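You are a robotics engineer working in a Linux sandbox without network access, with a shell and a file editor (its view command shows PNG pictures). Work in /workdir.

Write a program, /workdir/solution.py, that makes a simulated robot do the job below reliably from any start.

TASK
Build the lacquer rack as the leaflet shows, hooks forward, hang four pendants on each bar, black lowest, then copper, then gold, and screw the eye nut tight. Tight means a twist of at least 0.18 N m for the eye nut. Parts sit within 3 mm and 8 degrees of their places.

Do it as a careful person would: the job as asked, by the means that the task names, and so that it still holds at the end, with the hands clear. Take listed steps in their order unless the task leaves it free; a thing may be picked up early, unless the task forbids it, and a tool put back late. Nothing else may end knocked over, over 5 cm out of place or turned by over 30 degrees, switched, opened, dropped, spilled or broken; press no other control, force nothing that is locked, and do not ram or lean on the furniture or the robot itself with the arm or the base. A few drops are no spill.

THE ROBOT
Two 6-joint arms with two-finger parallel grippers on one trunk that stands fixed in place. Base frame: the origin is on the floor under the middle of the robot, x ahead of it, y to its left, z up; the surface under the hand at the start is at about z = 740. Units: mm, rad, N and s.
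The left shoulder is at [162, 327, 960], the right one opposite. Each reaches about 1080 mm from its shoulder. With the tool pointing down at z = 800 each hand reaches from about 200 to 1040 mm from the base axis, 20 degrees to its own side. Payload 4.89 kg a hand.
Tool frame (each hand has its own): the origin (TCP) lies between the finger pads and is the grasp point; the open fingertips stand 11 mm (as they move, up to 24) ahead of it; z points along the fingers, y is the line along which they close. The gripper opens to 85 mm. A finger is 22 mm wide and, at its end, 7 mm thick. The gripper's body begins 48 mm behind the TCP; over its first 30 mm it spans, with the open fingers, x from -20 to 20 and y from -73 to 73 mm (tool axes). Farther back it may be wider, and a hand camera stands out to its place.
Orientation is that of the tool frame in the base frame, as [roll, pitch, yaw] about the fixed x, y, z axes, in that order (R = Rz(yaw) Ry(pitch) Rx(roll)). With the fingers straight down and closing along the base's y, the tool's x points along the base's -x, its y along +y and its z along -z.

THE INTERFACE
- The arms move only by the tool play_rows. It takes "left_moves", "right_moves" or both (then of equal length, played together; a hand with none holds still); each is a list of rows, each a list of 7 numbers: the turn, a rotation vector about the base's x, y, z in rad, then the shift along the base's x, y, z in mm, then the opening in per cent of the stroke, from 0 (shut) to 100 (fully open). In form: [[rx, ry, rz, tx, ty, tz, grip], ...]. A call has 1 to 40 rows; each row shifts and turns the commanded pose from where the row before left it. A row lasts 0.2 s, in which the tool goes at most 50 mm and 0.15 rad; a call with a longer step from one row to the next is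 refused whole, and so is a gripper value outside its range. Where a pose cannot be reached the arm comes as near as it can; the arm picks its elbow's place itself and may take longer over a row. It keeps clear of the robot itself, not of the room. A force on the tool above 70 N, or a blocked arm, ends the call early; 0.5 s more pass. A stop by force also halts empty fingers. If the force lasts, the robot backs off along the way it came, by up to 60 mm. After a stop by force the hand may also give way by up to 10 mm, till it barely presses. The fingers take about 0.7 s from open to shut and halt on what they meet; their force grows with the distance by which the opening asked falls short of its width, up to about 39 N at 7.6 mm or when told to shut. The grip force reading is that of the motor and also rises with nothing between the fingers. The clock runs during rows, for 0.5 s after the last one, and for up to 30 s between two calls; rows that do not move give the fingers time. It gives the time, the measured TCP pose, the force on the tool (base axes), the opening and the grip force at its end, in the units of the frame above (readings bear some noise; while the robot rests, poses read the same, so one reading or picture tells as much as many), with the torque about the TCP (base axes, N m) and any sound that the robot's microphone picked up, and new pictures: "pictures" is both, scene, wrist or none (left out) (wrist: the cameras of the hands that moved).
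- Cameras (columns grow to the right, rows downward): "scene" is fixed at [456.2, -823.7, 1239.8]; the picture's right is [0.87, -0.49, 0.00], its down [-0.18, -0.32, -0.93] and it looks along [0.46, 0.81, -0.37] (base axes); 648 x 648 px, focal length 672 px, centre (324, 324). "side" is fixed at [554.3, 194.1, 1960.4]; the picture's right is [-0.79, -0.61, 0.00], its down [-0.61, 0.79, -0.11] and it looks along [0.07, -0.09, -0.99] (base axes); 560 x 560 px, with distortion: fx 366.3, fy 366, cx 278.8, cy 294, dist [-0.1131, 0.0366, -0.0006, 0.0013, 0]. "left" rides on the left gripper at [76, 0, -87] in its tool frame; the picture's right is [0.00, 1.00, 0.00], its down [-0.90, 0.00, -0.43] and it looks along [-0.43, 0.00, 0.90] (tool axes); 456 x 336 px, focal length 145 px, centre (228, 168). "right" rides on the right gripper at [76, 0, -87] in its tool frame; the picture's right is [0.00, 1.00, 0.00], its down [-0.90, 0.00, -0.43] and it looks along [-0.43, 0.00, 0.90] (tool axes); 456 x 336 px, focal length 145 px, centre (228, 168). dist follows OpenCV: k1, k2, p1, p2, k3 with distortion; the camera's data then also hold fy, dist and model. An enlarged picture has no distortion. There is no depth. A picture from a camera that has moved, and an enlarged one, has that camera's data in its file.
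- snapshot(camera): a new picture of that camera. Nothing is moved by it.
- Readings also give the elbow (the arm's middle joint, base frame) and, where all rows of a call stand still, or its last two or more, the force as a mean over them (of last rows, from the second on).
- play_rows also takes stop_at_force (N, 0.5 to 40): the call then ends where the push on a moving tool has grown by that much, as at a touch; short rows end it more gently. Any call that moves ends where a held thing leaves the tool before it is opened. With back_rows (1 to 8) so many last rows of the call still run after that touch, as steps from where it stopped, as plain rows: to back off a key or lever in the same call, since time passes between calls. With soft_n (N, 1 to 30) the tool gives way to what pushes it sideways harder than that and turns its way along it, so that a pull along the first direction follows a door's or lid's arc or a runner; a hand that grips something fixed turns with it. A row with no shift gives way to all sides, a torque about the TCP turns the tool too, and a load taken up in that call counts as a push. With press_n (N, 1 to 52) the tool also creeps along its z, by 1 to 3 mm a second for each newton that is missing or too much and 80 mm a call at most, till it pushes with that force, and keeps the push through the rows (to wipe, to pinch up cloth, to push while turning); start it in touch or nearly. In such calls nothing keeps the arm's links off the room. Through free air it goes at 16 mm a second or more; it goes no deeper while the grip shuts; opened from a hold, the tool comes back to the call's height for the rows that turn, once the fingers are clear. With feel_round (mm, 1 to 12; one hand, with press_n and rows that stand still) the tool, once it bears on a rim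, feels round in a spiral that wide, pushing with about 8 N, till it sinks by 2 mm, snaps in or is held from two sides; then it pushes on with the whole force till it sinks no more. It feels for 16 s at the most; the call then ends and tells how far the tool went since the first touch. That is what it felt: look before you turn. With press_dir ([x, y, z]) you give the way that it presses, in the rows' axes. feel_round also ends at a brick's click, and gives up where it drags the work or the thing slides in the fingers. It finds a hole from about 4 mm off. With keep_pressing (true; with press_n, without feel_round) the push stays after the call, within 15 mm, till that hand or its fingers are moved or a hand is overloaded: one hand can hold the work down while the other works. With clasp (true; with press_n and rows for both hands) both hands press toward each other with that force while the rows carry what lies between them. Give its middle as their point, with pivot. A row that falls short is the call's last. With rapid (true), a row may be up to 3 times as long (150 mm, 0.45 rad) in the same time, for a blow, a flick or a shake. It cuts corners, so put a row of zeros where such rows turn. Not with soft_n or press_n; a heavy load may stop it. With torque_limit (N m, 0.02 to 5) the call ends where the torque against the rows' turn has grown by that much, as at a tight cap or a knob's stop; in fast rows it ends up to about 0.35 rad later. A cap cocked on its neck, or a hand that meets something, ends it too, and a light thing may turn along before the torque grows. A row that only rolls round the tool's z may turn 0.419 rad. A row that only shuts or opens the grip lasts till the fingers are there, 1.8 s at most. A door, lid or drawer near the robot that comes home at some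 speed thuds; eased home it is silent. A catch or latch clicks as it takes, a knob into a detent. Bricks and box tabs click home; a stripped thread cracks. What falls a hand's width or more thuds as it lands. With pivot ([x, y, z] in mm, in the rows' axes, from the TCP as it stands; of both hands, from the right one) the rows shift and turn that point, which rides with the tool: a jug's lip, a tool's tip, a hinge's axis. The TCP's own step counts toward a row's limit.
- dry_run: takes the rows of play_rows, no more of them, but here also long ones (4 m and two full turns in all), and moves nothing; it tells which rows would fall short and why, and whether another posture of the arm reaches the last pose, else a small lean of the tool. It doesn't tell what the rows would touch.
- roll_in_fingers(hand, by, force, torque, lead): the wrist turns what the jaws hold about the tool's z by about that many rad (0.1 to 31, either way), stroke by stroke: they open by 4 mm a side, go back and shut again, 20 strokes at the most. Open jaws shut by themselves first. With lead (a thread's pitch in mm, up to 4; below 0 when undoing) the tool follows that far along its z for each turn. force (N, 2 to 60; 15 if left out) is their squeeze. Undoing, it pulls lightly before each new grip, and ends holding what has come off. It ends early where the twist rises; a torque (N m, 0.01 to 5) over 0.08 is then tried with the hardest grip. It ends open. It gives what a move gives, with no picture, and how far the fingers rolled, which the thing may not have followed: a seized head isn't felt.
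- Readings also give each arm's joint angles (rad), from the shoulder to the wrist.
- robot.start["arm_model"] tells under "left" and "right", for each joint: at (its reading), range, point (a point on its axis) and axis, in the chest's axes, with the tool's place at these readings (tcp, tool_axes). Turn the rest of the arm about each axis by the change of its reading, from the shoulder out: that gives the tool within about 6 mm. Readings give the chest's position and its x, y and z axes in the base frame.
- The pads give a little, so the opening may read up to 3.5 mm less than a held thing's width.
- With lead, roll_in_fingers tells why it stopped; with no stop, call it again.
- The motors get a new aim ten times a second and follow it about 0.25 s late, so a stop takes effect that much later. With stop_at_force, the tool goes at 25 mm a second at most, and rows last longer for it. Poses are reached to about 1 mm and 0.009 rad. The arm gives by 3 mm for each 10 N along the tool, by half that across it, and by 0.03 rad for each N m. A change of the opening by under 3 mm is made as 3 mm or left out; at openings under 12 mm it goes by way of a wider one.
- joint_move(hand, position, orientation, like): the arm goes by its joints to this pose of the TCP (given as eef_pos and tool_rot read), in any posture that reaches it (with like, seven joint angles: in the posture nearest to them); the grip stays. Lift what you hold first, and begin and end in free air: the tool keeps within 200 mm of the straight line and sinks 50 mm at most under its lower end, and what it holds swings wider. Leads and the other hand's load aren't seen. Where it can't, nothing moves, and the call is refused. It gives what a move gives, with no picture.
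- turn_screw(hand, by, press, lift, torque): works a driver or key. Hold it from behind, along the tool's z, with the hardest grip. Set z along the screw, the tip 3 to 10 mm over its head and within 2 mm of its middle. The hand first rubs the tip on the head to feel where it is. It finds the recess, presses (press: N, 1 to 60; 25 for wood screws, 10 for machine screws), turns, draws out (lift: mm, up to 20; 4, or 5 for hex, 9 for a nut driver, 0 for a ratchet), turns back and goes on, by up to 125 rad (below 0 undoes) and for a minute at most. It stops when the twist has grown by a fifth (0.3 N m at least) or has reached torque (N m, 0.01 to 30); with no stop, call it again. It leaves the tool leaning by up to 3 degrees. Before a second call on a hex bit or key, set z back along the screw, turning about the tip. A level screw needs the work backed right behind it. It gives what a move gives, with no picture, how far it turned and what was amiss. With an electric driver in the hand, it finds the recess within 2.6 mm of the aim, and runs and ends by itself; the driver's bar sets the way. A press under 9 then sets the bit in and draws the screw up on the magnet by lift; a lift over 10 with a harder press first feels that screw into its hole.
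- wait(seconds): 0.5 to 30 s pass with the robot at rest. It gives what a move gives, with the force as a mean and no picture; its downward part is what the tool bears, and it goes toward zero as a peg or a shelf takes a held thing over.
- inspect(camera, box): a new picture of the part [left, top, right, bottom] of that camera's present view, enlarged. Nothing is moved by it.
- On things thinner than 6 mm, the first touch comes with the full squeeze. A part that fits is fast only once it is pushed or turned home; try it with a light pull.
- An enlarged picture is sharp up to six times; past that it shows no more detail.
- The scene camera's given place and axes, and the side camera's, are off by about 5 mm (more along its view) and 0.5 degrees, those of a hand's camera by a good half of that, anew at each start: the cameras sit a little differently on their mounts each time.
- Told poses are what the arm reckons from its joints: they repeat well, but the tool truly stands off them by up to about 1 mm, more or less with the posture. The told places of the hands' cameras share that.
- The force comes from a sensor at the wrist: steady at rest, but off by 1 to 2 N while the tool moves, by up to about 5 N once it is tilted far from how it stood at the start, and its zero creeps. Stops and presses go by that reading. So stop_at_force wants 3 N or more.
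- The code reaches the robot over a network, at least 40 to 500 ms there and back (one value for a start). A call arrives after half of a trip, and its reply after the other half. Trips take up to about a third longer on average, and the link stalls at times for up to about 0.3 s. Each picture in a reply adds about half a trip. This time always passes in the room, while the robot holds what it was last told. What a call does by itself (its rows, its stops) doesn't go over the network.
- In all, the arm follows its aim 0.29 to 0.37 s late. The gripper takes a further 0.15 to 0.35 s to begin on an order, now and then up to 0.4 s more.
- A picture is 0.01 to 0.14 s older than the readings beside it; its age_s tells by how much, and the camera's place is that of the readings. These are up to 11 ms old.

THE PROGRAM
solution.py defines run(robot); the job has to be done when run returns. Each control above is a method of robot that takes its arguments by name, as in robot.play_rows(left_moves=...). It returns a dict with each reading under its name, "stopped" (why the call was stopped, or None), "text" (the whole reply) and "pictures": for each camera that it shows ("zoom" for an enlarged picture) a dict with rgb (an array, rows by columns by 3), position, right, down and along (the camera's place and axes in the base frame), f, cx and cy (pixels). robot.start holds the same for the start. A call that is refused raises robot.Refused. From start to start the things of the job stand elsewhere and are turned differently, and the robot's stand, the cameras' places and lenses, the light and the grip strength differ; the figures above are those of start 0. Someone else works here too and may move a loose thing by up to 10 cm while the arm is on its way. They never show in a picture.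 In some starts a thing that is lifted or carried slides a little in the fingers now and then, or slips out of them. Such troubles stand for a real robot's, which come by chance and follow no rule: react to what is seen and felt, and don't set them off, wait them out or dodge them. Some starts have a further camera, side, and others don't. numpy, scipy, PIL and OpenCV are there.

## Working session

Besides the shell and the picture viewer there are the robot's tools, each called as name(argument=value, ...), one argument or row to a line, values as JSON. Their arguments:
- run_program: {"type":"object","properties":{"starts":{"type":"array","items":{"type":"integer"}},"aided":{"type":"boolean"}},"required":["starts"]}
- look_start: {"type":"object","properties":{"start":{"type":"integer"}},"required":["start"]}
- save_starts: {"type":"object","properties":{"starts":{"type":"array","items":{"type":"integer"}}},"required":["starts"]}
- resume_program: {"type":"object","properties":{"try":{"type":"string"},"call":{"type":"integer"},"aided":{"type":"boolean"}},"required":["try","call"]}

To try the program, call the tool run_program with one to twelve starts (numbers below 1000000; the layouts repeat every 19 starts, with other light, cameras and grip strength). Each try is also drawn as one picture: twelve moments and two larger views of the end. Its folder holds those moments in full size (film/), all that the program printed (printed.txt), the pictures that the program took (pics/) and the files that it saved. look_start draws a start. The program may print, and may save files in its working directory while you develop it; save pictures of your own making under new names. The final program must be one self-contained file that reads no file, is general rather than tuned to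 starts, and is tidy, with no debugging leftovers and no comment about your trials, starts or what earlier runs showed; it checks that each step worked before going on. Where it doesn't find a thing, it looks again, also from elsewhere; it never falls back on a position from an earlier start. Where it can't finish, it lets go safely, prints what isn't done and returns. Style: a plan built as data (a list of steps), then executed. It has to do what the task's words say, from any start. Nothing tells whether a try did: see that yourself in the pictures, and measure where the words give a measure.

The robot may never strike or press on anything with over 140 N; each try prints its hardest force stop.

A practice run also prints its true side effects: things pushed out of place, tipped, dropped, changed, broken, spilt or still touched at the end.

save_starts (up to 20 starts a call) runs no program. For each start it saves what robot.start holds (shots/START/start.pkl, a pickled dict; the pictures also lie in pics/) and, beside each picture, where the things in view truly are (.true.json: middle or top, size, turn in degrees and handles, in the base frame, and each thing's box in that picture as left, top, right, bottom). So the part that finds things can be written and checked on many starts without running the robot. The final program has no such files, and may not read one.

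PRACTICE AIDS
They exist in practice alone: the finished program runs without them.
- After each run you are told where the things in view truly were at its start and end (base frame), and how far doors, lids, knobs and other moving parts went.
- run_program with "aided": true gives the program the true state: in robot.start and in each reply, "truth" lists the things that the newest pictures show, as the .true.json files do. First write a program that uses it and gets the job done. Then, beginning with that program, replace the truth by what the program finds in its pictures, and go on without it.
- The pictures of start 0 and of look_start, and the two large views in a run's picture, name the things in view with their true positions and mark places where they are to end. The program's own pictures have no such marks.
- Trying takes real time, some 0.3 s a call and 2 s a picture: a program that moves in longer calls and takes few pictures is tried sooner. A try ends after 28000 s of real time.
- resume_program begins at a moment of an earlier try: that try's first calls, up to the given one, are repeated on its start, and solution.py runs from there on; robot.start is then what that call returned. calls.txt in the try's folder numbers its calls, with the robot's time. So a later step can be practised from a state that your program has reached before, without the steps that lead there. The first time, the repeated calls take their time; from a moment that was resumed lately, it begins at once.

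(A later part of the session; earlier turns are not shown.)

```bash
cd /workdir && ls runs | tail -12 && cat dev/src/00_head.py dev/src/10_geometry.py dev/src/20_shapes.py
```

```text
021_start4
021_start5
021_start6
021_start9
022_start10
022_start12
022_start15
022_start3
022_start4
022_start5
022_start6
022_start9
"""Builds the lacquer rack."""
import collections
import contextlib
import functools
import heapq
import itertools
import math
from dataclasses import dataclass, replace

import cv2
import numpy as np
from scipy import ndimage
from scipy.spatial import ConvexHull, cKDTree
from scipy.spatial.transform import Rotation
from scipy.stats import qmc

# ---------------------------------------------------------------- geometry

TABLE = 740.0
X, Y, Z = np.eye(3)
HANDS = ("left", "right")
SIDE = {"left": 1.0, "right": -1.0}
OTHER = {"left": "right", "right": "left"}


def vec(*values):
    return np.array(values, float)


def unit(v):
    return v / np.linalg.norm(v, axis=-1, keepdims=True)


def turn(axis, degrees):
    return Rotation.from_rotvec(np.radians(degrees) * unit(np.asarray(axis, float))).as_matrix()


def angle(a, b):
    """The angle between two directions, in degrees."""
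    return float(np.degrees(np.arccos(np.clip(unit(a) @ unit(b), -1, 1))))


def heading(v):
    return float(np.degrees(np.arctan2(v[1], v[0])))


def wrap(degrees):
    return (degrees + 180) % 360 - 180


def tool(yaw=0.0, lean=0.0, roll=0.0):
    """Fingers down and leaning towards the heading `yaw`; with no roll the camera is underneath."""
    return turn(Z, yaw) @ turn(Y, -lean) @ np.diag([-1.0, 1.0, -1.0]) @ turn(Z, roll)


class Pose:
    """A rigid frame. `a @ b` chains two frames and `a @ points` maps points out of the frame."""

    def __init__(self, p=(0, 0, 0), R=None):
        self.p = np.array(p, float)
        self.R = np.eye(3) if R is None else np.array(R, float)

    def __matmul__(self, other):
        if isinstance(other, Pose):
            return Pose(self.p + self.R @ other.p, self.R @ other.R)
        return np.asarray(other, float) @ self.R.T + self.p

    def __add__(self, shift):
        return Pose(self.p + shift, self.R)

    def inverse(self):
        return Pose(-self.R.T @ self.p, self.R.T)

    def nudged(self, step):
        """Shifted by step[:3] and turned by the rotation vector step[3:], both in outer axes."""
        return Pose(self.p + step[:3], Rotation.from_rotvec(step[3:]).as_matrix() @ self.R)

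    def step_to(self, other):
        return np.r_[other.p - self.p, Rotation.from_matrix(other.R @ self.R.T).as_rotvec()]


def flat(x, y, yaw=0.0, z=TABLE):
    return Pose((x, y, z), turn(Z, yaw))


# ---------------------------------------------------------------- the arms

UPPER_ARM, FOREARM, WRIST_SIDE, WRIST_STEP, HAND_LENGTH = 425.0, 392.0, 134.0, 100.0, 242.1
ARM_BASE = {hand: vec(60, 420 * SIDE[hand], 960) for hand in HANDS}
TRUNK_FRONT, TRUNK_SIDE = 150.0, 330.0
JOINT_LOW = vec(-2.85, -1.55, 0.22, -1.05, 0.35, -2.95)
JOINT_HIGH = vec(2.85, 1.85, 2.75, 4.65, 2.79, 2.95)


def arm_posture(hand, pose, slack=0.0):
    """Joint angles and the places of elbow and wrist joints for a tool pose, or None out of reach."""
    mirror = vec(1, -SIDE[hand], 1)
    base = ARM_BASE["right"]
    along, across = pose.R[:, 2] * mirror, pose.R[:, 0] * mirror
    wrist = pose.p * mirror - HAND_LENGTH * along - base
    radius = math.hypot(wrist[0], wrist[1])
    if radius < 2 * WRIST_SIDE:
        return None
    q1 = math.atan2(wrist[1], wrist[0]) - math.asin(WRIST_SIDE / radius)
    out, side = vec(math.cos(q1), math.sin(q1), 0), vec(-math.sin(q1), math.cos(q1), 0)
    q5 = math.acos(min(1, max(-1, along @ side)))
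    pitch = math.atan2(-along @ out, -along[2])
    step = math.cos(pitch) * out - math.sin(pitch) * Z
    knee = wrist - WRIST_STEP * step
    far, high = knee @ out, knee[2]
    bend = (far ** 2 + high ** 2 - UPPER_ARM ** 2 - FOREARM ** 2) / (2 * UPPER_ARM * FOREARM)
    if abs(bend) > 1:
        return None
    q3 = math.acos(bend)
    q2 = math.atan2(far, high) - math.atan2(FOREARM * math.sin(q3), UPPER_ARM + FOREARM * bend)
    q6 = math.atan2(np.cross(step, along) @ across, -step @ across)
    joints = vec(q1, q2, q3, q2 + q3 - pitch, q5, q6)
    if (joints < JOINT_LOW - slack).any() or (joints > JOINT_HIGH + slack).any():
        return None
    elbow = UPPER_ARM * (math.sin(q2) * out + math.cos(q2) * Z)
    return joints, (np.array([elbow, knee - WRIST_SIDE * side, knee, wrist]) + base) * mirror


def fingertip(gap):
    """How far the fingertips stand ahead of the TCP at an opening."""
    return math.sqrt(57.1 ** 2 - (gap / 2 - 4.9) ** 2) - 32.3


# ---------------------------------------------------------------- shapes

def box(xs, ys, zs):
    return np.array([(x, y, z) for x in xs for y in ys for z in zs], float)


def bevelled(x, y, low, high, bevel):
    """A box round the z axis with its edges taken off."""
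    return np.vstack([box((a - x, x - a), (b - y, y - b), (low + c, high - c)) for a, b, c in bevel * (1 - np.eye(3))])


def circle(radius, z=0.0, count=20):
    a = np.arange(count) * 2 * np.pi / count
    return np.c_[radius * np.cos(a), radius * np.sin(a), np.full(count, z)]


def turned(*profile):
    """A body of revolution about z from (radius, height) pairs."""
    return np.vstack([circle(radius, z) for radius, z in profile])


class Piece:
    """A convex body, given by its corners."""

    def __init__(self, corners):
        hull = ConvexHull(corners)
        self.corners = corners[hull.vertices]
        self.faces = corners[hull.simplices]
        self.planes = np.unique(hull.equations.round(4), axis=0)
        # Each edge, with the planes of the two faces that meet in it.
        face, corner = np.nonzero(hull.neighbors > np.arange(len(hull.neighbors))[:, None])
        self.edges = corners[hull.simplices[face[:, None], (corner[:, None] + (1, 2)) % 3]]
        self.sides = hull.equations[np.c_[face, hull.neighbors[face, corner]]]
        self.middle = (self.corners.min(0) + self.corners.max(0)) / 2
        self.radius = np.linalg.norm(self.corners - self.middle, axis=1).max()

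    def distance(self, points):
        """A lower bound of each point's distance from the body, below zero inside it."""
        return (points @ self.planes[:, :3].T + self.planes[:, 3]).max(-1)

    def crosses(self, eye, points, reach):
        """Whether the lines from `eye` to `reach` times as far as each point pass through the body."""
        slope = (points - eye) @ self.planes[:, :3].T
        meet = -(self.planes[:, :3] @ eye + self.planes[:, 3]) / np.where(slope == 0, 1e-12, slope)
        enter = np.where(slope < 0, meet, 0).max(1)
        leave = np.where(slope >= 0, meet, reach).min(1)
        return enter < np.minimum(leave, reach)

    def contour(self, eye):
        """The edges that bound the body as seen from `eye`."""
        facing = self.sides @ np.r_[eye, 1] > 0
        return self.edges[facing[:, 0] != facing[:, 1]]

    def skin(self, spacing):
        points = []
        for face in self.faces:
            n = int(np.linalg.norm(face - face[[1, 2, 0]], axis=1).max() / spacing * 1.5) + 1
            i, j = np.triu_indices(n + 1)
            points.append(np.c_[i, j - i, n - j] / n @ face)
        return np.vstack(points)


def thin_out(points, spacing):
    return points[np.unique(np.round(points / spacing).astype(int), axis=0, return_index=True)[1]]


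class Shape:
    """Convex pieces of one colour, further pieces of other colours, and the rims of through holes."""

    def __init__(self, coloured, other=(), holes=()):
        self.coloured = [Piece(c) for c in coloured]
        self.pieces = self.coloured + [Piece(c) for c in other]
        self.holes = holes
        self.corners = np.vstack([piece.corners for piece in self.pieces])
        self.low = np.array([piece.corners.min(0) for piece in self.pieces])
        self.high = np.array([piece.corners.max(0) for piece in self.pieces])

    def distance(self, points, limit=20.0):
        """A lower bound of the distance to the nearest of the points, told up to a limit."""
        points = points[((points > self.low.min(0) - limit) & (points < self.high.max(0) + limit)).all(1)]
        for piece, low, high in zip(self.pieces, self.low, self.high):
            if limit <= 0 or not len(points):
                break
            near = points[((points > low - limit) & (points < high + limit)).all(1)]
            if len(near):
                limit = min(limit, piece.distance(near).min())
        return limit

    def skin(self):
        return thin_out(np.vstack([piece.skin(3.0) for piece in self.pieces]), 3.0)

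    def hides(self, pose, eye, points, reach=1.0):
        back = pose.inverse()
        eye, points = back @ eye, back @ points
        rays, hidden = unit(points - eye), np.zeros(len(points), bool)
        for piece in self.pieces:
            to_middle = piece.middle - eye
            near = to_middle @ to_middle - (rays @ to_middle) ** 2 < piece.radius ** 2
            if near.any():
                hidden[near] |= piece.crosses(eye, points[near], reach)
        return hidden


# Every part's frame has x forward and z up, as the part sits in the finished rack.
PLATE_TOP, POST_TOP, STUD_TOP = 16.0, 224.0, 238.0
SLEEVE_LENGTH, HUB_HEIGHT = 54.0, 16.0
HOOKS = (-37.5, 37.5, -112.5, 112.5)   # in an order that keeps a bar balanced
HOOK_LINE = ((4, 10), (10, 10), (19, 2.7), (33, 14))
PENDANT_RADIUS, EYE_HEIGHT = 25.0, 8.0
HUNG = vec(19.8, 0, -10)
SLOTS = np.arange(-90.0, 91, 36)
SLOT_HEIGHT = 30.0
NUT_RADIUS, RING_RADIUS, RING_WIRE, RING_HEIGHT = 13.0, 13.5, 2.65, 28.8


def hook_pieces():
    return [np.vstack([box([x], (y - 2.5, y + 2.5), (z - 1.2, z + 1.2)) for x, z in ends])
            for y in HOOKS for ends in zip(HOOK_LINE, HOOK_LINE[1:])]


def ring_pieces():
    wire = circle(RING_WIRE, count=10) + (0, RING_RADIUS, 0)
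    cuts = [wire @ turn(X, a).T + RING_HEIGHT * Z for a in np.arange(-60, 241, 25)]
    return [np.vstack(pair) for pair in zip(cuts, cuts[1:])]


DISC = turned((PENDANT_RADIUS - 0.4, -1.5), (PENDANT_RADIUS - 0.4, 1.5))[:, [2, 0, 1]]
EYE = (circle(1.0, count=12) * (6.6, 8.0, 0))[:, [2, 0, 1]] + EYE_HEIGHT * Z
PLATE = box((-30, 80), (-80, 80), (0.5, PLATE_TOP - 0.5))
STAND = box((-106, 106), (-30, 30), (0, 20))
POST = [np.vstack([box((-4, 4), (-8, 8), (PLATE_TOP, POST_TOP - 7)), box((-3, 3), (-3, 3), [POST_TOP])]),
        turned((3, POST_TOP), (3, STUD_TOP))]
SHAPES = {
    "foot": Shape([PLATE], POST),
    "post": Shape(POST),
    "sleeve": Shape([turned((13, 0), (13, SLEEVE_LENGTH))]),
    "bar": Shape([bevelled(4, 122.5, 3.3, 14.3, 1.2), bevelled(11, 14, 0, HUB_HEIGHT, 0.4)], hook_pieces()),
    "pendant": Shape([DISC], holes=[EYE]),
    "nut": Shape([turned((NUT_RADIUS, 0), (NUT_RADIUS, 13.3), (9.5, 17))] + ring_pieces()),
    "stand": Shape([STAND]),
    "stocked stand": Shape([STAND], [DISC + (x, 0, SLOT_HEIGHT) for x in SLOTS]),
}


@functools.lru_cache(maxsize=None)
def hand_shape(gap):
    """The gripper with its camera at an opening, in the tool frame."""
    inner, tip = gap / 2, fingertip(gap)
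    elbow_y, elbow_z = np.interp(gap, (0, 85), (55.5, 62.0)), np.interp(gap, (0, 42, 85), (-64.0, -75.0, -88.0))
    finger = [
        np.vstack([box((-11, 11), (inner, inner + 7), (tip - 37.5, tip - 3)), box((-8, 8), (inner, inner + 7), [tip])]),
        np.vstack([box((-8, 8), (inner + 7, inner + 10), [tip - 5]), box((-13.5, 13.5), (inner + 2, inner + 15), [tip - 34])]),
        np.vstack([box((-13.5, 13.5), (inner + 2, inner + 15), [tip - 34]),
                   box((-13.5, 13.5), (inner + 2, inner + 32), (tip - 47, tip - 56))]),
        np.vstack([box((-19.5, 19.5), (inner + 2, inner + 14), (tip - 39, tip - 50)), box((-19.5, 19.5), (7, 20), (-72, -84))]),
        np.vstack([box((-13.5, 13.5), (inner + 20, inner + 32), (tip - 47, tip - 56)),
                   box((-13.5, 13.5), (elbow_y - 7, elbow_y + 7), (elbow_z - 7, elbow_z + 7))]),
        np.vstack([box((-13.5, 13.5), (elbow_y - 7, elbow_y + 7), (elbow_z - 7, elbow_z + 7)),
                   box((-13.5, 13.5), (24, 37), (-77, -91))]),
    ]
    body = [np.vstack([box((-14, 14), (-15, 15), [-48]), box((-30, 30), (-38, 38), (-76, -103))]),
            turned((38.5, -100), (40, -150)),
            box((-56, -30), (-16, 16), (-121, -82))]
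    camera = [box((-14, 14), (-15, 15), (-30, -1)) @ turn(Y, -25.5).T + (76, 0, -87), box((30, 90), (-15, 15), (-128, -106))]
    return Shape(finger + [c * (1, -1, 1) for c in finger] + body, camera)
```

```bash
cd /workdir && cat dev/src/30_camera.py dev/src/40_fit.py dev/src/45_survey.py
```

```text
# ---------------------------------------------------------------- the hand cameras

PICTURE_SIZE, FOCAL_LENGTH = vec(456, 336), 145.2
NOMINAL_MOUNT = Pose((76.3, 0, -87.1), unit(np.array([[0, 1, 0], [-0.9028, 0, -0.43], [-0.43, 0, 0.9028]])).T)
MOUNT_SPREAD = vec(2.5, 2.5, 2.5, 0.005, 0.005, 0.005)
# Stretches of the open gripper's outline as its camera sees it (one side, tool frame).
GRIPPER_OUTLINE = np.array([
    [[10.9, 42.47, 7.6], [11.1, 48.11, 7.67]], [[-2.65, 41.91, 9.1], [8.22, 41.66, 8.53]],
    [[-9.09, 41.95, -24.59], [-8.3, 41.57, 3.71]], [[14.12, 46.82, 1.45], [14.15, 46.82, -3.68]],
    [[10.46, 53.24, -8.19], [10.51, 53.27, -24.43]], [[19.78, 16.54, -64.41], [19.57, 29.49, -49.26]],
    [[14.17, 7.9, -50.71], [14.03, 13.88, -50.64]], [[14.05, 1.67, -52.2], [14.21, 6.58, -50.96]],
    [[12.5, 16.03, -52.54], [12.85, 18.78, -54.21]], [[12.7, 19.44, -54.58], [12.44, 21.42, -56.4]]])

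RED, YELLOW, LIGHT = range(3)
# A colour is a product of ramps (channel, value that counts for nothing, value that counts in full).
COLOURS = {
    "wood": [(RED, -0.09, -0.05), (RED, 0.10, 0.06), (YELLOW, -0.17, -0.11), (YELLOW, 0.17, 0.11), (LIGHT, -0.9, -0.6)],
    "green": [(RED, -0.2, -0.5), (YELLOW, -0.35, -0.15)],
    "slate": [(RED, -0.08, -0.17), (RED, -0.5, -0.38), (YELLOW, -0.18, -0.32), (YELLOW, -0.75, -0.55), (LIGHT, 0.15, -0.1)],
    "white": [(RED, -0.38, -0.28), (YELLOW, -0.08, -0.22), (YELLOW, -0.65, -0.48), (LIGHT, -0.8, -0.3)],
    "steel": [(RED, -0.5, -0.38), (RED, 0.0, -0.08), (YELLOW, -0.05, -0.18)],
    "gold": [(RED, -0.25, -0.12), (RED, 0.3, 0.17), (YELLOW, 0.08, 0.3)],
    "copper": [(RED, 0.12, 0.3)],
    "black": [(LIGHT, -0.75, -1.15), (RED, 0.25, 0.12), (YELLOW, 0.2, 0.05)],
    "grey": [(RED, -0.03, -0.12), (RED, -0.5, -0.38), (YELLOW, -0.12, -0.28), (YELLOW, -0.8, -0.62), (LIGHT, 0.25, 0.0)],
    "brown": [(RED, -0.06, 0.02), (YELLOW, -0.35, -0.2), (LIGHT, -0.3, -0.6)],
}
# Glossy lacquer that faces the light takes on a second colour.
SHEENS = {"black": "grey"}


def shades(colour):
    """The sets of colours that a thing of a colour may show."""
    return [(colour,)] + [(colour, SHEENS.get(colour))] * (colour in SHEENS)


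def sample(image, pixels):
    """The image between its pixels; `pixels` has any shape that ends in (column, row)."""
    spots = pixels.reshape(-1, 2).astype(np.float32)
    rows = np.resize(spots, (len(spots) // 1024 + 1, 1024, 2))
    values = cv2.remap(image, rows, None, cv2.INTER_LINEAR, borderMode=cv2.BORDER_REPLICATE)
    return values.reshape(-1, *image.shape[2:])[:len(spots)].reshape(*pixels.shape[:-1], *image.shape[2:])


def ramp(value, low, high):
    return np.clip((value - low) / (high - low), 0, 1)


@functools.lru_cache(maxsize=None)
def scatter(dimensions, count):
    """Evenly spread points in a ball of radius 2.5, the first at its middle."""
    points = qmc.Halton(dimensions, scramble=False).random(count * 2 ** max(dimensions - 2, 1)) * 2 - 1
    return 2.5 * np.vstack([np.zeros(dimensions), points[np.linalg.norm(points, axis=1) < 1][:count]])


def log_colours(rgb):
    """Redness, yellowness and brightness, as logarithms."""
    red, green, blue = np.log(np.moveaxis(rgb, -1, 0) + 5)
    return np.stack([red - green, green - blue, (red + green + blue) / 3], -1)


class View:
    """One picture of a hand camera, with the camera's frame and the hand that stands in its way."""

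    def __init__(self, picture, camera, hand_pose=None, gap=85, bench=None):
        self.rgb = cv2.GaussianBlur(picture["rgb"].astype(np.float32), (0, 0), 0.6)
        self.focal = picture["f"]
        self.centre = vec(picture["cx"], picture["cy"]) - 0.5
        self.camera, self.hand_pose, self.hand, self.bench = camera, hand_pose, hand_shape(round(gap)), bench

    def project(self, points):
        local = (points - self.camera.p) @ self.camera.R
        return local[..., :2] / np.maximum(local[..., 2:], 1e-3) * self.focal + self.centre

    def frames(self, pixels, border=1.0):
        return ((pixels >= border) & (pixels <= PICTURE_SIZE - 1 - border)).all(-1)

    def behind_hand(self, points):
        back = self.hand_pose.inverse()
        eye, points = back @ self.camera.p, back @ points
        return np.any([piece.crosses(eye, points, 0.99) for piece in self.hand.coloured], 0)

    def tint(self):
        """Each pixel's colour against that of the bare bench."""
        colours = log_colours(self.rgb) - self.bench.astype(np.float32)
        glare = self.rgb[..., :2] > 243
        colours[..., :2] = np.where(glare & (self.rgb[..., 2:] < 225), np.maximum(colours[..., :2], 0), colours[..., :2])
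        wood = (np.abs(colours) < (0.06, 0.12, 0.8)).all(-1)
        if wood.mean() > 0.1:
            colours[..., 2] -= np.median(colours[wood, 2])
        return colours

    def likeness(self, *colours):
        """How much each pixel looks like any of some colours, from 0 to 1."""
        ramps = [[ramp(self.tint[..., channel], *ends) for channel, *ends in COLOURS[colour]] for colour in colours]
        return np.max([np.prod(factors, 0) for factors in ramps], 0)

    def silhouette(self, bodies, grow):
        """A mask of convex bodies, each given by its corners, grown by some pixels."""
        mask = np.zeros(self.rgb.shape[:2], np.float32)
        for corners in bodies:
            if ((corners - self.camera.p) @ self.camera.R[:, 2]).min() > 1:
                pixels = np.clip(self.project(corners), -9000, 9000)
                cv2.fillConvexPoly(mask, cv2.convexHull(pixels.round().astype(np.int32)), 1.0)
        return cv2.dilate(mask, np.ones((2 * grow + 1, 2 * grow + 1), np.uint8))

    def depths(self, points):
        """For each pixel, the distance of the farthest of some points near it, or zero."""
        pixels, picture = self.project(points), np.zeros(self.rgb.shape[:2], np.float32)
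        inside = self.frames(pixels)
        np.maximum.at(picture, tuple(np.rint(pixels[inside]).astype(int).T[::-1]), np.linalg.norm(points[inside] - self.camera.p, axis=1))
        return cv2.dilate(picture, np.ones((9, 9), np.uint8))

    def hand_mask(self):
        return self.silhouette([self.hand_pose @ piece.corners for piece in self.hand.coloured], 2)

    def shows(self, points):
        """Pixels of far points, and whether each is in the picture and clear of the hand."""
        pixels = self.project(points)
        return pixels, self.frames(pixels) & (sample(self.hand_mask, pixels) < 0.5)


def calibrate_mount(picture):
    """The camera's place on the hand, from the outline of the open gripper, and the share of it that was seen."""
    points, tangents = [], []
    for mirror in (1, -1):
        for a, b in GRIPPER_OUTLINE * (1, mirror, 1):
            n = max(3, int(np.linalg.norm(b - a) / 1.5))
            points.append(a + (np.arange(n)[:, None] + 0.5) / n * (b - a))
            tangents.append(np.tile(unit(b - a) * mirror, (n, 1)))
    points, tangents = np.vstack(points), np.vstack(tangents)
    view = View(picture, NOMINAL_MOUNT)
    grey = view.rgb.mean(2)
    normals = unit(view.project(points + 0.01 * tangents) - view.project(points))[:, ::-1] * (1, -1)

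    def project(offset):
        """The outline's pixels; the seventh number widens it, as blur and exposure do."""
        view.camera = NOMINAL_MOUNT.nudged(offset[:6] * MOUNT_SPREAD)
        return view.project(points) + 0.3 * offset[6] * normals

    def contrast(offset, width):
        pixels = project(offset)
        outside, inside = sample(grey, pixels + width * normals), sample(grey, pixels - width * normals)
        return np.minimum((outside - inside) / (outside + inside + 20), 0.35).mean()

    offset = np.zeros(7)
    for spread, width in ((1.3, 7), (0.3, 3)):
        trials = offset + spread * scatter(3, 1200) @ np.eye(3, 7)
        offset = max(trials, key=lambda trial: contrast(trial, width))
    for reach in (6, 4, 2.5, 2, 1.5):
        pixels = project(offset)
        steps = np.arange(-reach - 1, reach + 1.01, 0.25)
        profile = sample(grey, pixels[:, None] + steps[:, None] * normals[:, None])
        rise, steps = profile[:, 8:] - profile[:, :-8], steps[4:-4]
        strength = rise / (profile[:, 8:] + profile[:, :-8] + 20)
        rise = rise * (np.abs(steps - steps[strength.argmax(1), None]) <= 1.51)
        peak = np.maximum(rise - rise.max(1, keepdims=True) / 2, 0)
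        edges = pixels + normals * (peak @ steps / (peak.sum(1) + 1e-9))[:, None]
        trust = ramp(strength.max(1), 0.05, 0.18)
        for _ in range(4):
            miss, *others = [((project(offset + d) - edges) * normals).sum(1) for d in 1e-3 * np.eye(8, 7, -1)]
            slopes = (np.array(others) - miss).T / 1e-3
            weights = trust / (1 + (3 * miss / reach) ** 2) ** 2 * (2 / reach) ** 2
            offset = offset - np.linalg.solve(slopes.T @ (slopes * weights[:, None]) + np.eye(7),
                                              slopes.T @ (weights * miss) + offset)
    return NOMINAL_MOUNT.nudged(offset[:6] * MOUNT_SPREAD), float(np.mean(trust * (np.abs(miss) < 1)))


# ---------------------------------------------------------------- fitting a shape to pictures

OPPONENT = np.array([[0.33, 0.33, 0.33], [1.6, -1.6, 0], [0.5, 0.9, -1.4]], np.float32)


def freedoms(frame=None, **spread):
    """Ways in which a pose may be off, as rows (shift, turn): x, y, z in mm and rx, ry, rz in degrees."""
    axes = np.eye(3) if frame is None else frame
    rows = [np.r_[size * axes[:, "xyz".index(name)], 0, 0, 0] if len(name) == 1 else
            np.r_[0, 0, 0, np.radians(size) * axes[:, "xyz".index(name[1])]] for name, size in spread.items()]
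    return np.array(rows)


def outline(shape, pose, view, others=()):
    """The visible outline: its points, their outward normals in the picture, and which are of the shape's colour."""
    eye = pose.inverse() @ view.camera.p
    loops = [(piece.contour(eye), piece.middle, 1, piece in shape.coloured) for piece in shape.pieces]
    loops += [(np.stack([rim, np.roll(rim, 1, 0)], 1), rim.mean(0), -1, True) for rim in shape.holes]
    found = []
    for edges, middle, outward, coloured in loops:
        if not len(edges):
            continue
        ends = np.clip(view.project(pose @ edges), -600, 1000)
        run = np.r_[0, np.cumsum(np.linalg.norm(ends[:, 1] - ends[:, 0], axis=1) + 1e-6)]
        spacing = max(2.0, run[-1] / 220)
        where = np.interp(np.arange(spacing / 2, run[-1], spacing), run, np.arange(len(run)))
        a, b = edges[where.astype(int)].transpose(1, 0, 2)
        normal = unit(np.cross(b - a, a - eye))
        normal *= outward * np.sign(((a - middle) * normal).sum(1))[:, None]
        found.append(np.c_[a + (where % 1)[:, None] * (b - a), normal, np.full((len(a), 2), (coloured, outward))])
    found = np.vstack(found)
    found = found[view.frames(view.project(pose @ found[:, :3]), 3)]
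    points, normals = pose @ found[:, :3], found[:, 3:6] @ pose.R.T
    beside = points + 0.4 * normals
    hidden = shape.hides(pose, view.camera.p, beside, 10.0) & (found[:, 7] > 0) | view.behind_hand(beside)
    for other, place in others:
        hidden |= other.hides(place, view.camera.p, beside, 0.99)
    return points[~hidden], unit(normals @ view.camera.R[:, :2])[~hidden], found[~hidden, 6] > 0


def edge_profile(view, colour, points, normals, coloured, steps):
    """The strength of colour edges along each normal, and how well each suits the rim of that colour."""
    lines = view.project(points)[:, None] + steps[:, None] * normals[:, None]
    shift = normals[:, None]
    strength = np.linalg.norm((sample(view.rgb, lines + shift) - sample(view.rgb, lines - shift)) @ OPPONENT.T, axis=-1)
    strength /= (sample(view.rgb, lines + 4 * shift) + sample(view.rgb, lines - 4 * shift)).mean(-1) / 2 + 15
    masks = [view.likeness(*shade) for shade in shades(colour)]
    suits = [(0.2 + 0.8 * sample(mask, lines - 1.5 * shift)) * (1 - 0.6 * sample(mask, lines + 2 * shift)) for mask in masks]
    suits = np.where(coloured[:, None], np.max(suits, 0), 0.6)
    return strength, suits * ramp(strength, 0.04, 0.22) * view.frames(lines)


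@dataclass
class Fit:
    pose: Pose
    match: float = 0.0   # how much of the outline of the shape's colour lies on suitable edges
    extra: float = 0.0   # the same for the other pieces
    count: int = 0       # how many points of the outline were in view
    worst: float = 0.0   # the match in the worst view

    @property
    def score(self):
        return self.match + self.extra / 2


def fit(shape, colour, pose, views, free, others=()):
    """Moves a pose within its freedoms till the shape's outline lies on the edges in the views."""
    start, offset, result = pose, np.zeros(len(free)), Fit(pose)
    for scale in (1.0, 0.45, 0.2, 0.08, 0, 0):
        pose, rows = start.nudged(offset @ free), []
        for view in views:
            points, normals, coloured = outline(shape, pose, view, others)
            if coloured.sum() >= 8:
                moved = points + 0.01 * (free[:, None, :3] + np.cross(free[:, None, 3:], points - pose.p))
                slopes = ((view.project(moved) - view.project(points)) * normals).sum(-1).T / 0.01
                rows.append((view, points, normals, coloured, slopes))
        if not rows:
            return Fit(start)
        if scale:
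            trials = scale * scatter(len(free), 700)
            score = np.zeros(len(trials))
            for view, points, normals, coloured, slopes in rows:
                swing = scale * np.linalg.norm(slopes, axis=1)
                reach = int(min(2.5 * swing.max(), 150)) + 2
                _, table = edge_profile(view, colour, points, normals, coloured, np.arange(-reach, reach + 1.0))
                slack = 0.08 * len(free) * np.median(swing)
                table = ndimage.maximum_filter1d(table, 2 * int(slack / 2) + 1)
                table = ndimage.gaussian_filter1d(table, 0.5 + slack / 2)
                index = np.clip(np.rint(slopes @ trials.T).astype(int) + reach, 0, 2 * reach)
                score += np.take_along_axis(table, index, 1).sum(0)
            offset = offset + trials[np.argmax(score * (1 - 0.01 * ((offset + trials) ** 2).sum(1)))]
            continue
        steps, gathered = np.arange(-3, 3.01, 0.25), []
        for view, points, normals, coloured, slopes in rows:
            strength, table = edge_profile(view, colour, points, normals, coloured, steps)
            best = np.argmax(table * np.sqrt(strength) * np.exp(-steps ** 2 / 12), 1)
            strength = strength * (np.abs(steps - steps[best, None]) <= 1.01)
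            peak = np.maximum(strength - 0.7 * strength.max(1, keepdims=True), 0)
            gathered.append(np.c_[peak @ steps / (peak.sum(1) + 1e-9), table[np.arange(len(best)), best], coloured, slopes])
        miss, trust, coloured, slopes = np.split(np.vstack(gathered), (1, 2, 3), 1)
        # One more unknown widens the whole outline, as blur and exposure do.
        slopes, step = np.c_[slopes, np.ones(len(slopes))], np.zeros(len(free) + 1)
        for _ in range(4):
            left = miss[:, 0] - slopes @ step
            weights = trust[:, 0] / (1 + (left / 1.5) ** 2) ** 2 * min(1, 60 / len(left))
            step += np.linalg.solve(slopes.T @ (slopes * weights[:, None]) + np.eye(len(step)),
                                    slopes.T @ (weights * left) - np.r_[offset, 0] - step)
        offset = offset + step[:-1]
        hits, coloured = trust[:, 0] * ramp(np.abs(left), 2.5, 1.0), coloured[:, 0] > 0
        each = np.split(hits, np.cumsum([len(part) for part in gathered])[:-1])
        result = Fit(start.nudged(offset @ free), hits[coloured].mean(), hits[~coloured].sum() / (np.sum(~coloured) + 5) / 0.6,
                     int(coloured.sum()), min((part.sum() + 5) / (len(part) + 10) for part in each))
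    return result


# ---------------------------------------------------------------- finding things on the bench

CELL = 2.5
BENCH = np.stack(np.meshgrid(np.arange(200, 1200, CELL), np.arange(-660, 660, CELL), [TABLE], indexing="ij"), -1)[:, :, 0]


@dataclass
class Rest:
    """A way in which a kind of thing lies."""
    pose: Pose            # the thing's frame when its middle is over the origin, at yaw zero
    yaw_step: float       # how finely its top view must be turned to find it
    twins: tuple = (0,)   # turns that give nearly the same top view
    level: bool = True    # whether it needs nothing to lean on


def leaning(slope):
    return Rest(Pose((0, 0, 1.5 + PENDANT_RADIUS * math.sin(math.radians(slope))), turn(Y, slope - 90)), 30, (0, 180), False)


# The first rest of each kind is the one in which it is laid out.
RESTS = {
    "stocked stand": [Rest(Pose(), 6)],
    "foot": [Rest(Pose((-25, 0, 0)), 6, (0, 180))],
    "bar": [Rest(pose, 3, (0, 180)) for pose in (Pose(), Pose((8, 0, 11), turn(Y, -90)), Pose(HUB_HEIGHT * Z, turn(X, 180)))],
    "sleeve": [Rest(Pose(), 360), Rest(Pose((-27, 0, 13), turn(Y, 90)), 15)],
    "nut": [Rest(Pose((-17, 0, 16.5), turn(Y, 108.6)), 30, tuple(range(0, 360, 45))), Rest(Pose(), 360, (0, 45, 90, 135))],
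    "pendant": [Rest(Pose(1.5 * Z, turn(Y, -90)), 360), leaning(35), leaning(70)],
}
SPINS = [Pose(R=turn(Z, yaw)) for yaw in range(0, 360, 15)]
# The turns that leave a kind of thing looking the same.
TWINS = {"foot": SPINS[:1], "bar": SPINS[:1], "pendant": SPINS[::12], "nut": SPINS[::12],
         "sleeve": SPINS + [Pose(SLEEVE_LENGTH * Z, turn(X, 180)) @ spin for spin in SPINS]}
ROUND_AXIS = {"pendant": "x", "nut": "z"}
PENDANT_TINTS = {"black": (0.03, -0.15, -1.75), "copper": (0.53, 0.27, -0.85), "gold": (0.11, 0.62, -0.68)}


def levelled(kind, pose):
    """The nearest pose in which a thing rests on level ground. A nut that lies is rolled about its own axis."""
    if kind == "nut" and pose.R[2, 2] < 0.9:
        pose = pose @ Pose(R=turn(Z, np.degrees(np.arctan(pose.R[2, 1] / pose.R[2, 0]))))
    ups = [pose.R @ twin.R @ rest.pose.R[2] for rest in RESTS[kind] if rest.level for twin in TWINS[kind]]
    up, middle = max(ups, key=lambda up: up[2]), SHAPES[kind].pieces[0].middle
    R = turn(np.cross(up, Z) + 1e-9, angle(up, Z)) @ pose.R
    return Pose(pose @ middle - R @ middle, R)


def within(place, radius):
    """The part of the bench round a place."""
    return np.linalg.norm((BENCH - place)[..., :2], axis=-1) < radius


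def bench_colour(views):
    """The commonest colour that a camera sees in the bench's plane."""
    seen = []
    for view in views:
        pixels, shown = view.shows(BENCH[100:320:4, 80:-80:4].reshape(-1, 3))
        seen.append(log_colours(sample(view.rgb, pixels[shown])))
    seen = np.vstack(seen)
    seen = seen[(seen[:, RED] > 0.03) & (seen[:, YELLOW] > 0.15)]
    near = (np.abs(seen - np.median(seen, 0)) < (0.08, 0.15, 1.0)).all(1)
    return np.median(seen[near], 0)


def top_view(views, colours, height, others=()):
    """How much the bench looks like these colours from above, at a height over it, past some known things."""
    points = BENCH + height * Z
    bodies = [pose @ piece.corners for shape, pose in others for piece in shape.coloured]
    bodies = [body for body in bodies if body[:, 2].max() > TABLE + height + 3]
    total, weight = np.zeros((2, *BENCH.shape[:2]), np.float32)
    for view in views:
        pixels, shown = view.shows(points)
        steep = shown * (1 - sample(view.silhouette(bodies, 1), pixels)) * np.abs(unit(points - view.camera.p)[..., 2]) ** 4
        total += steep * sample(view.likeness(*colours), pixels)
        weight += steep
    return total / (weight + 0.02)


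def likely_places(views, kind, colours, rest, area, count, others=()):
    """The places (x, y, yaw) within an area where the top view looks most like a thing at rest."""
    bodies = [rest.pose @ piece.corners for piece in SHAPES[kind].coloured]
    corners, colours = np.vstack(bodies), [*colours, *PENDANT_TINTS] if kind == "stocked stand" else colours
    picture = top_view(views, colours, (corners[:, 2].max() + corners[:, 2].min()) / 2, others)
    half = int(np.linalg.norm(corners[:, :2], axis=1).max() / CELL) + 8
    best, yaws = np.zeros((2, *picture.shape))
    for yaw in np.arange(0, 180, rest.yaw_step):
        stamp = np.zeros((2 * half + 1, 2 * half + 1), np.uint8)
        for body in bodies:
            cells = (body @ turn(Z, yaw).T)[:, 1::-1] / CELL + half
            cv2.fillConvexPoly(stamp, cv2.convexHull((cells * 16).astype(np.int32)), 1, shift=4)
        away = ndimage.distance_transform_edt(stamp == 0)
        around = (away > 2) & (away < 7)
        score = area * cv2.filter2D(picture, -1, stamp / stamp.sum() - around / around.sum())
        yaws[score > best], best = yaw, np.maximum(best, score)
    peaks = np.argwhere((best == ndimage.maximum_filter(best, 11)) & (best > 0.08))
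    peaks = sorted(map(tuple, peaks), key=lambda cell: -best[cell])[:count]
    return [(*BENCH[cell][:2], yaws[cell]) for cell in peaks]


def nearest_views(views, place):
    """The four views that show a place best from above."""
    views = [view for view in views if view.frames(view.project(place), -20) and unit(view.camera.p - place)[2] > 0.5]
    return sorted(views, key=lambda view: np.linalg.norm(view.camera.p - place) / view.focal)[:4]


def resting_freedoms(kind, pose, spread, tilted=False):
    """The ways in which a thing that rests may be off by about `spread` mm."""
    swing = np.degrees(spread / np.linalg.norm(SHAPES[kind].corners @ pose.R[:2].T, axis=1).max())
    free = [freedoms(x=spread, y=spread)]
    if kind != "sleeve" or abs(pose.R[2, 2]) < 0.9:
        free.append(freedoms(rz=swing))
    if kind == "nut" and pose.R[2, 2] < 0.9:
        free.append(freedoms(pose.R, rz=10))
    if tilted:
        free += [freedoms(z=spread), freedoms(pose.R, rx=swing, ry=2 * spread, rz=swing)]
    return np.vstack(free)


def slot_freedoms(pose):
    return freedoms(pose.R, x=1.5, y=2, z=0.5, rx=3, ry=2)


def search(views, kind, colour, area, count, others, rests, tilted=False):
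    """Fits of the things of a kind that the views show within an area, the best first."""
    found, distinct = [], []
    for rest, shade in itertools.product(rests, shades(colour)):
        for x, y, yaw in likely_places(views, kind, shade, rest, area, count, others):
            seeing = nearest_views(views, vec(x, y, TABLE + 15))
            for pose in (flat(x, y, yaw + twin) @ rest.pose for twin in rest.twins):
                found.append(fit(SHAPES[kind], colour, pose, seeing, resting_freedoms(kind, pose, 4.0, tilted), others))
    for one in sorted(found, key=lambda one: -one.score):
        skin = one.pose @ SHAPES[kind].skin
        if tilted or all(SHAPES[kind].distance(other.pose.inverse() @ skin) > 0 for other in distinct):
            distinct.append(one)
    return distinct


def best_spin(views, kind, colour, pose, free, others):
    """The best fit of a thing whose turn about its own round axis isn't known."""
    if kind not in ROUND_AXIS:
        return fit(SHAPES[kind], colour, pose, views, free, others)
    axis = ROUND_AXIS[kind]
    free = np.vstack([free, freedoms(pose.R, **{"r" + axis: 8})])
    spins = [Pose(R=turn(np.eye(3)["xyz".index(axis)], spin)) for spin in range(0, 360, 30)]
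    fits = [fit(SHAPES[kind], colour, pose @ spin, views, free, others) for spin in spins]
    most = max(one.count for one in fits)
    return max(fits, key=lambda one: one.match * (one.count + most))


def lies_free(kind, pose, others):
    """Whether a thing at a pose stays out of the bench and of some other things."""
    skin = pose @ SHAPES[kind].skin
    return skin[:, 2].min() > TABLE - 4 and all(shape.distance(place.inverse() @ skin, 1.0) > -3.5 for shape, place in others)


def search_fallen(views, kind, colour, area, others):
    """Fits of a thing that may lie any way up, on the bench or on something low."""
    rests = [replace(rest, pose=rest.pose + lift * Z) for rest in RESTS[kind] for lift in (0, 9, 18)]
    found = [one for one in search(views, kind, colour, area, 2, others, rests, True) if lies_free(kind, one.pose, others)]
    return [best_spin(views, kind, colour, one.pose, resting_freedoms(kind, one.pose, 1.2, True), others) for one in found[:3]]


def pendant_colour(views, pose):
    """The colour of the pendant that stands in a slot, or None if none is seen there."""
    face = np.array([(0, y, z) for y in (-19, -15, -11, 11, 15, 19) for z in range(0, 17, 4) if math.hypot(y, z) < 22])
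    seen = [np.zeros((0, 3))]
    for view in views:
        ray = unit(pose.inverse() @ view.camera.p)
        if abs(ray[0]) > 0.2 and ray[2] > 0.6:
            pixels, shown = view.shows(pose @ face)
            shown &= ~SHAPES["pendant"].hides(pose @ Pose(36 * np.sign(ray[0]) * X), view.camera.p, pose @ face)
            seen.append(sample(view.tint, pixels[shown]))
    seen = np.vstack(seen)
    if len(seen) < 10:
        return None
    misses = {colour: np.linalg.norm((np.median(seen, 0) - tint) * (1, 0.7, 0.35)) for colour, tint in PENDANT_TINTS.items()}
    colour = min(misses, key=misses.get)
    return colour if misses[colour] < 0.27 else None
```

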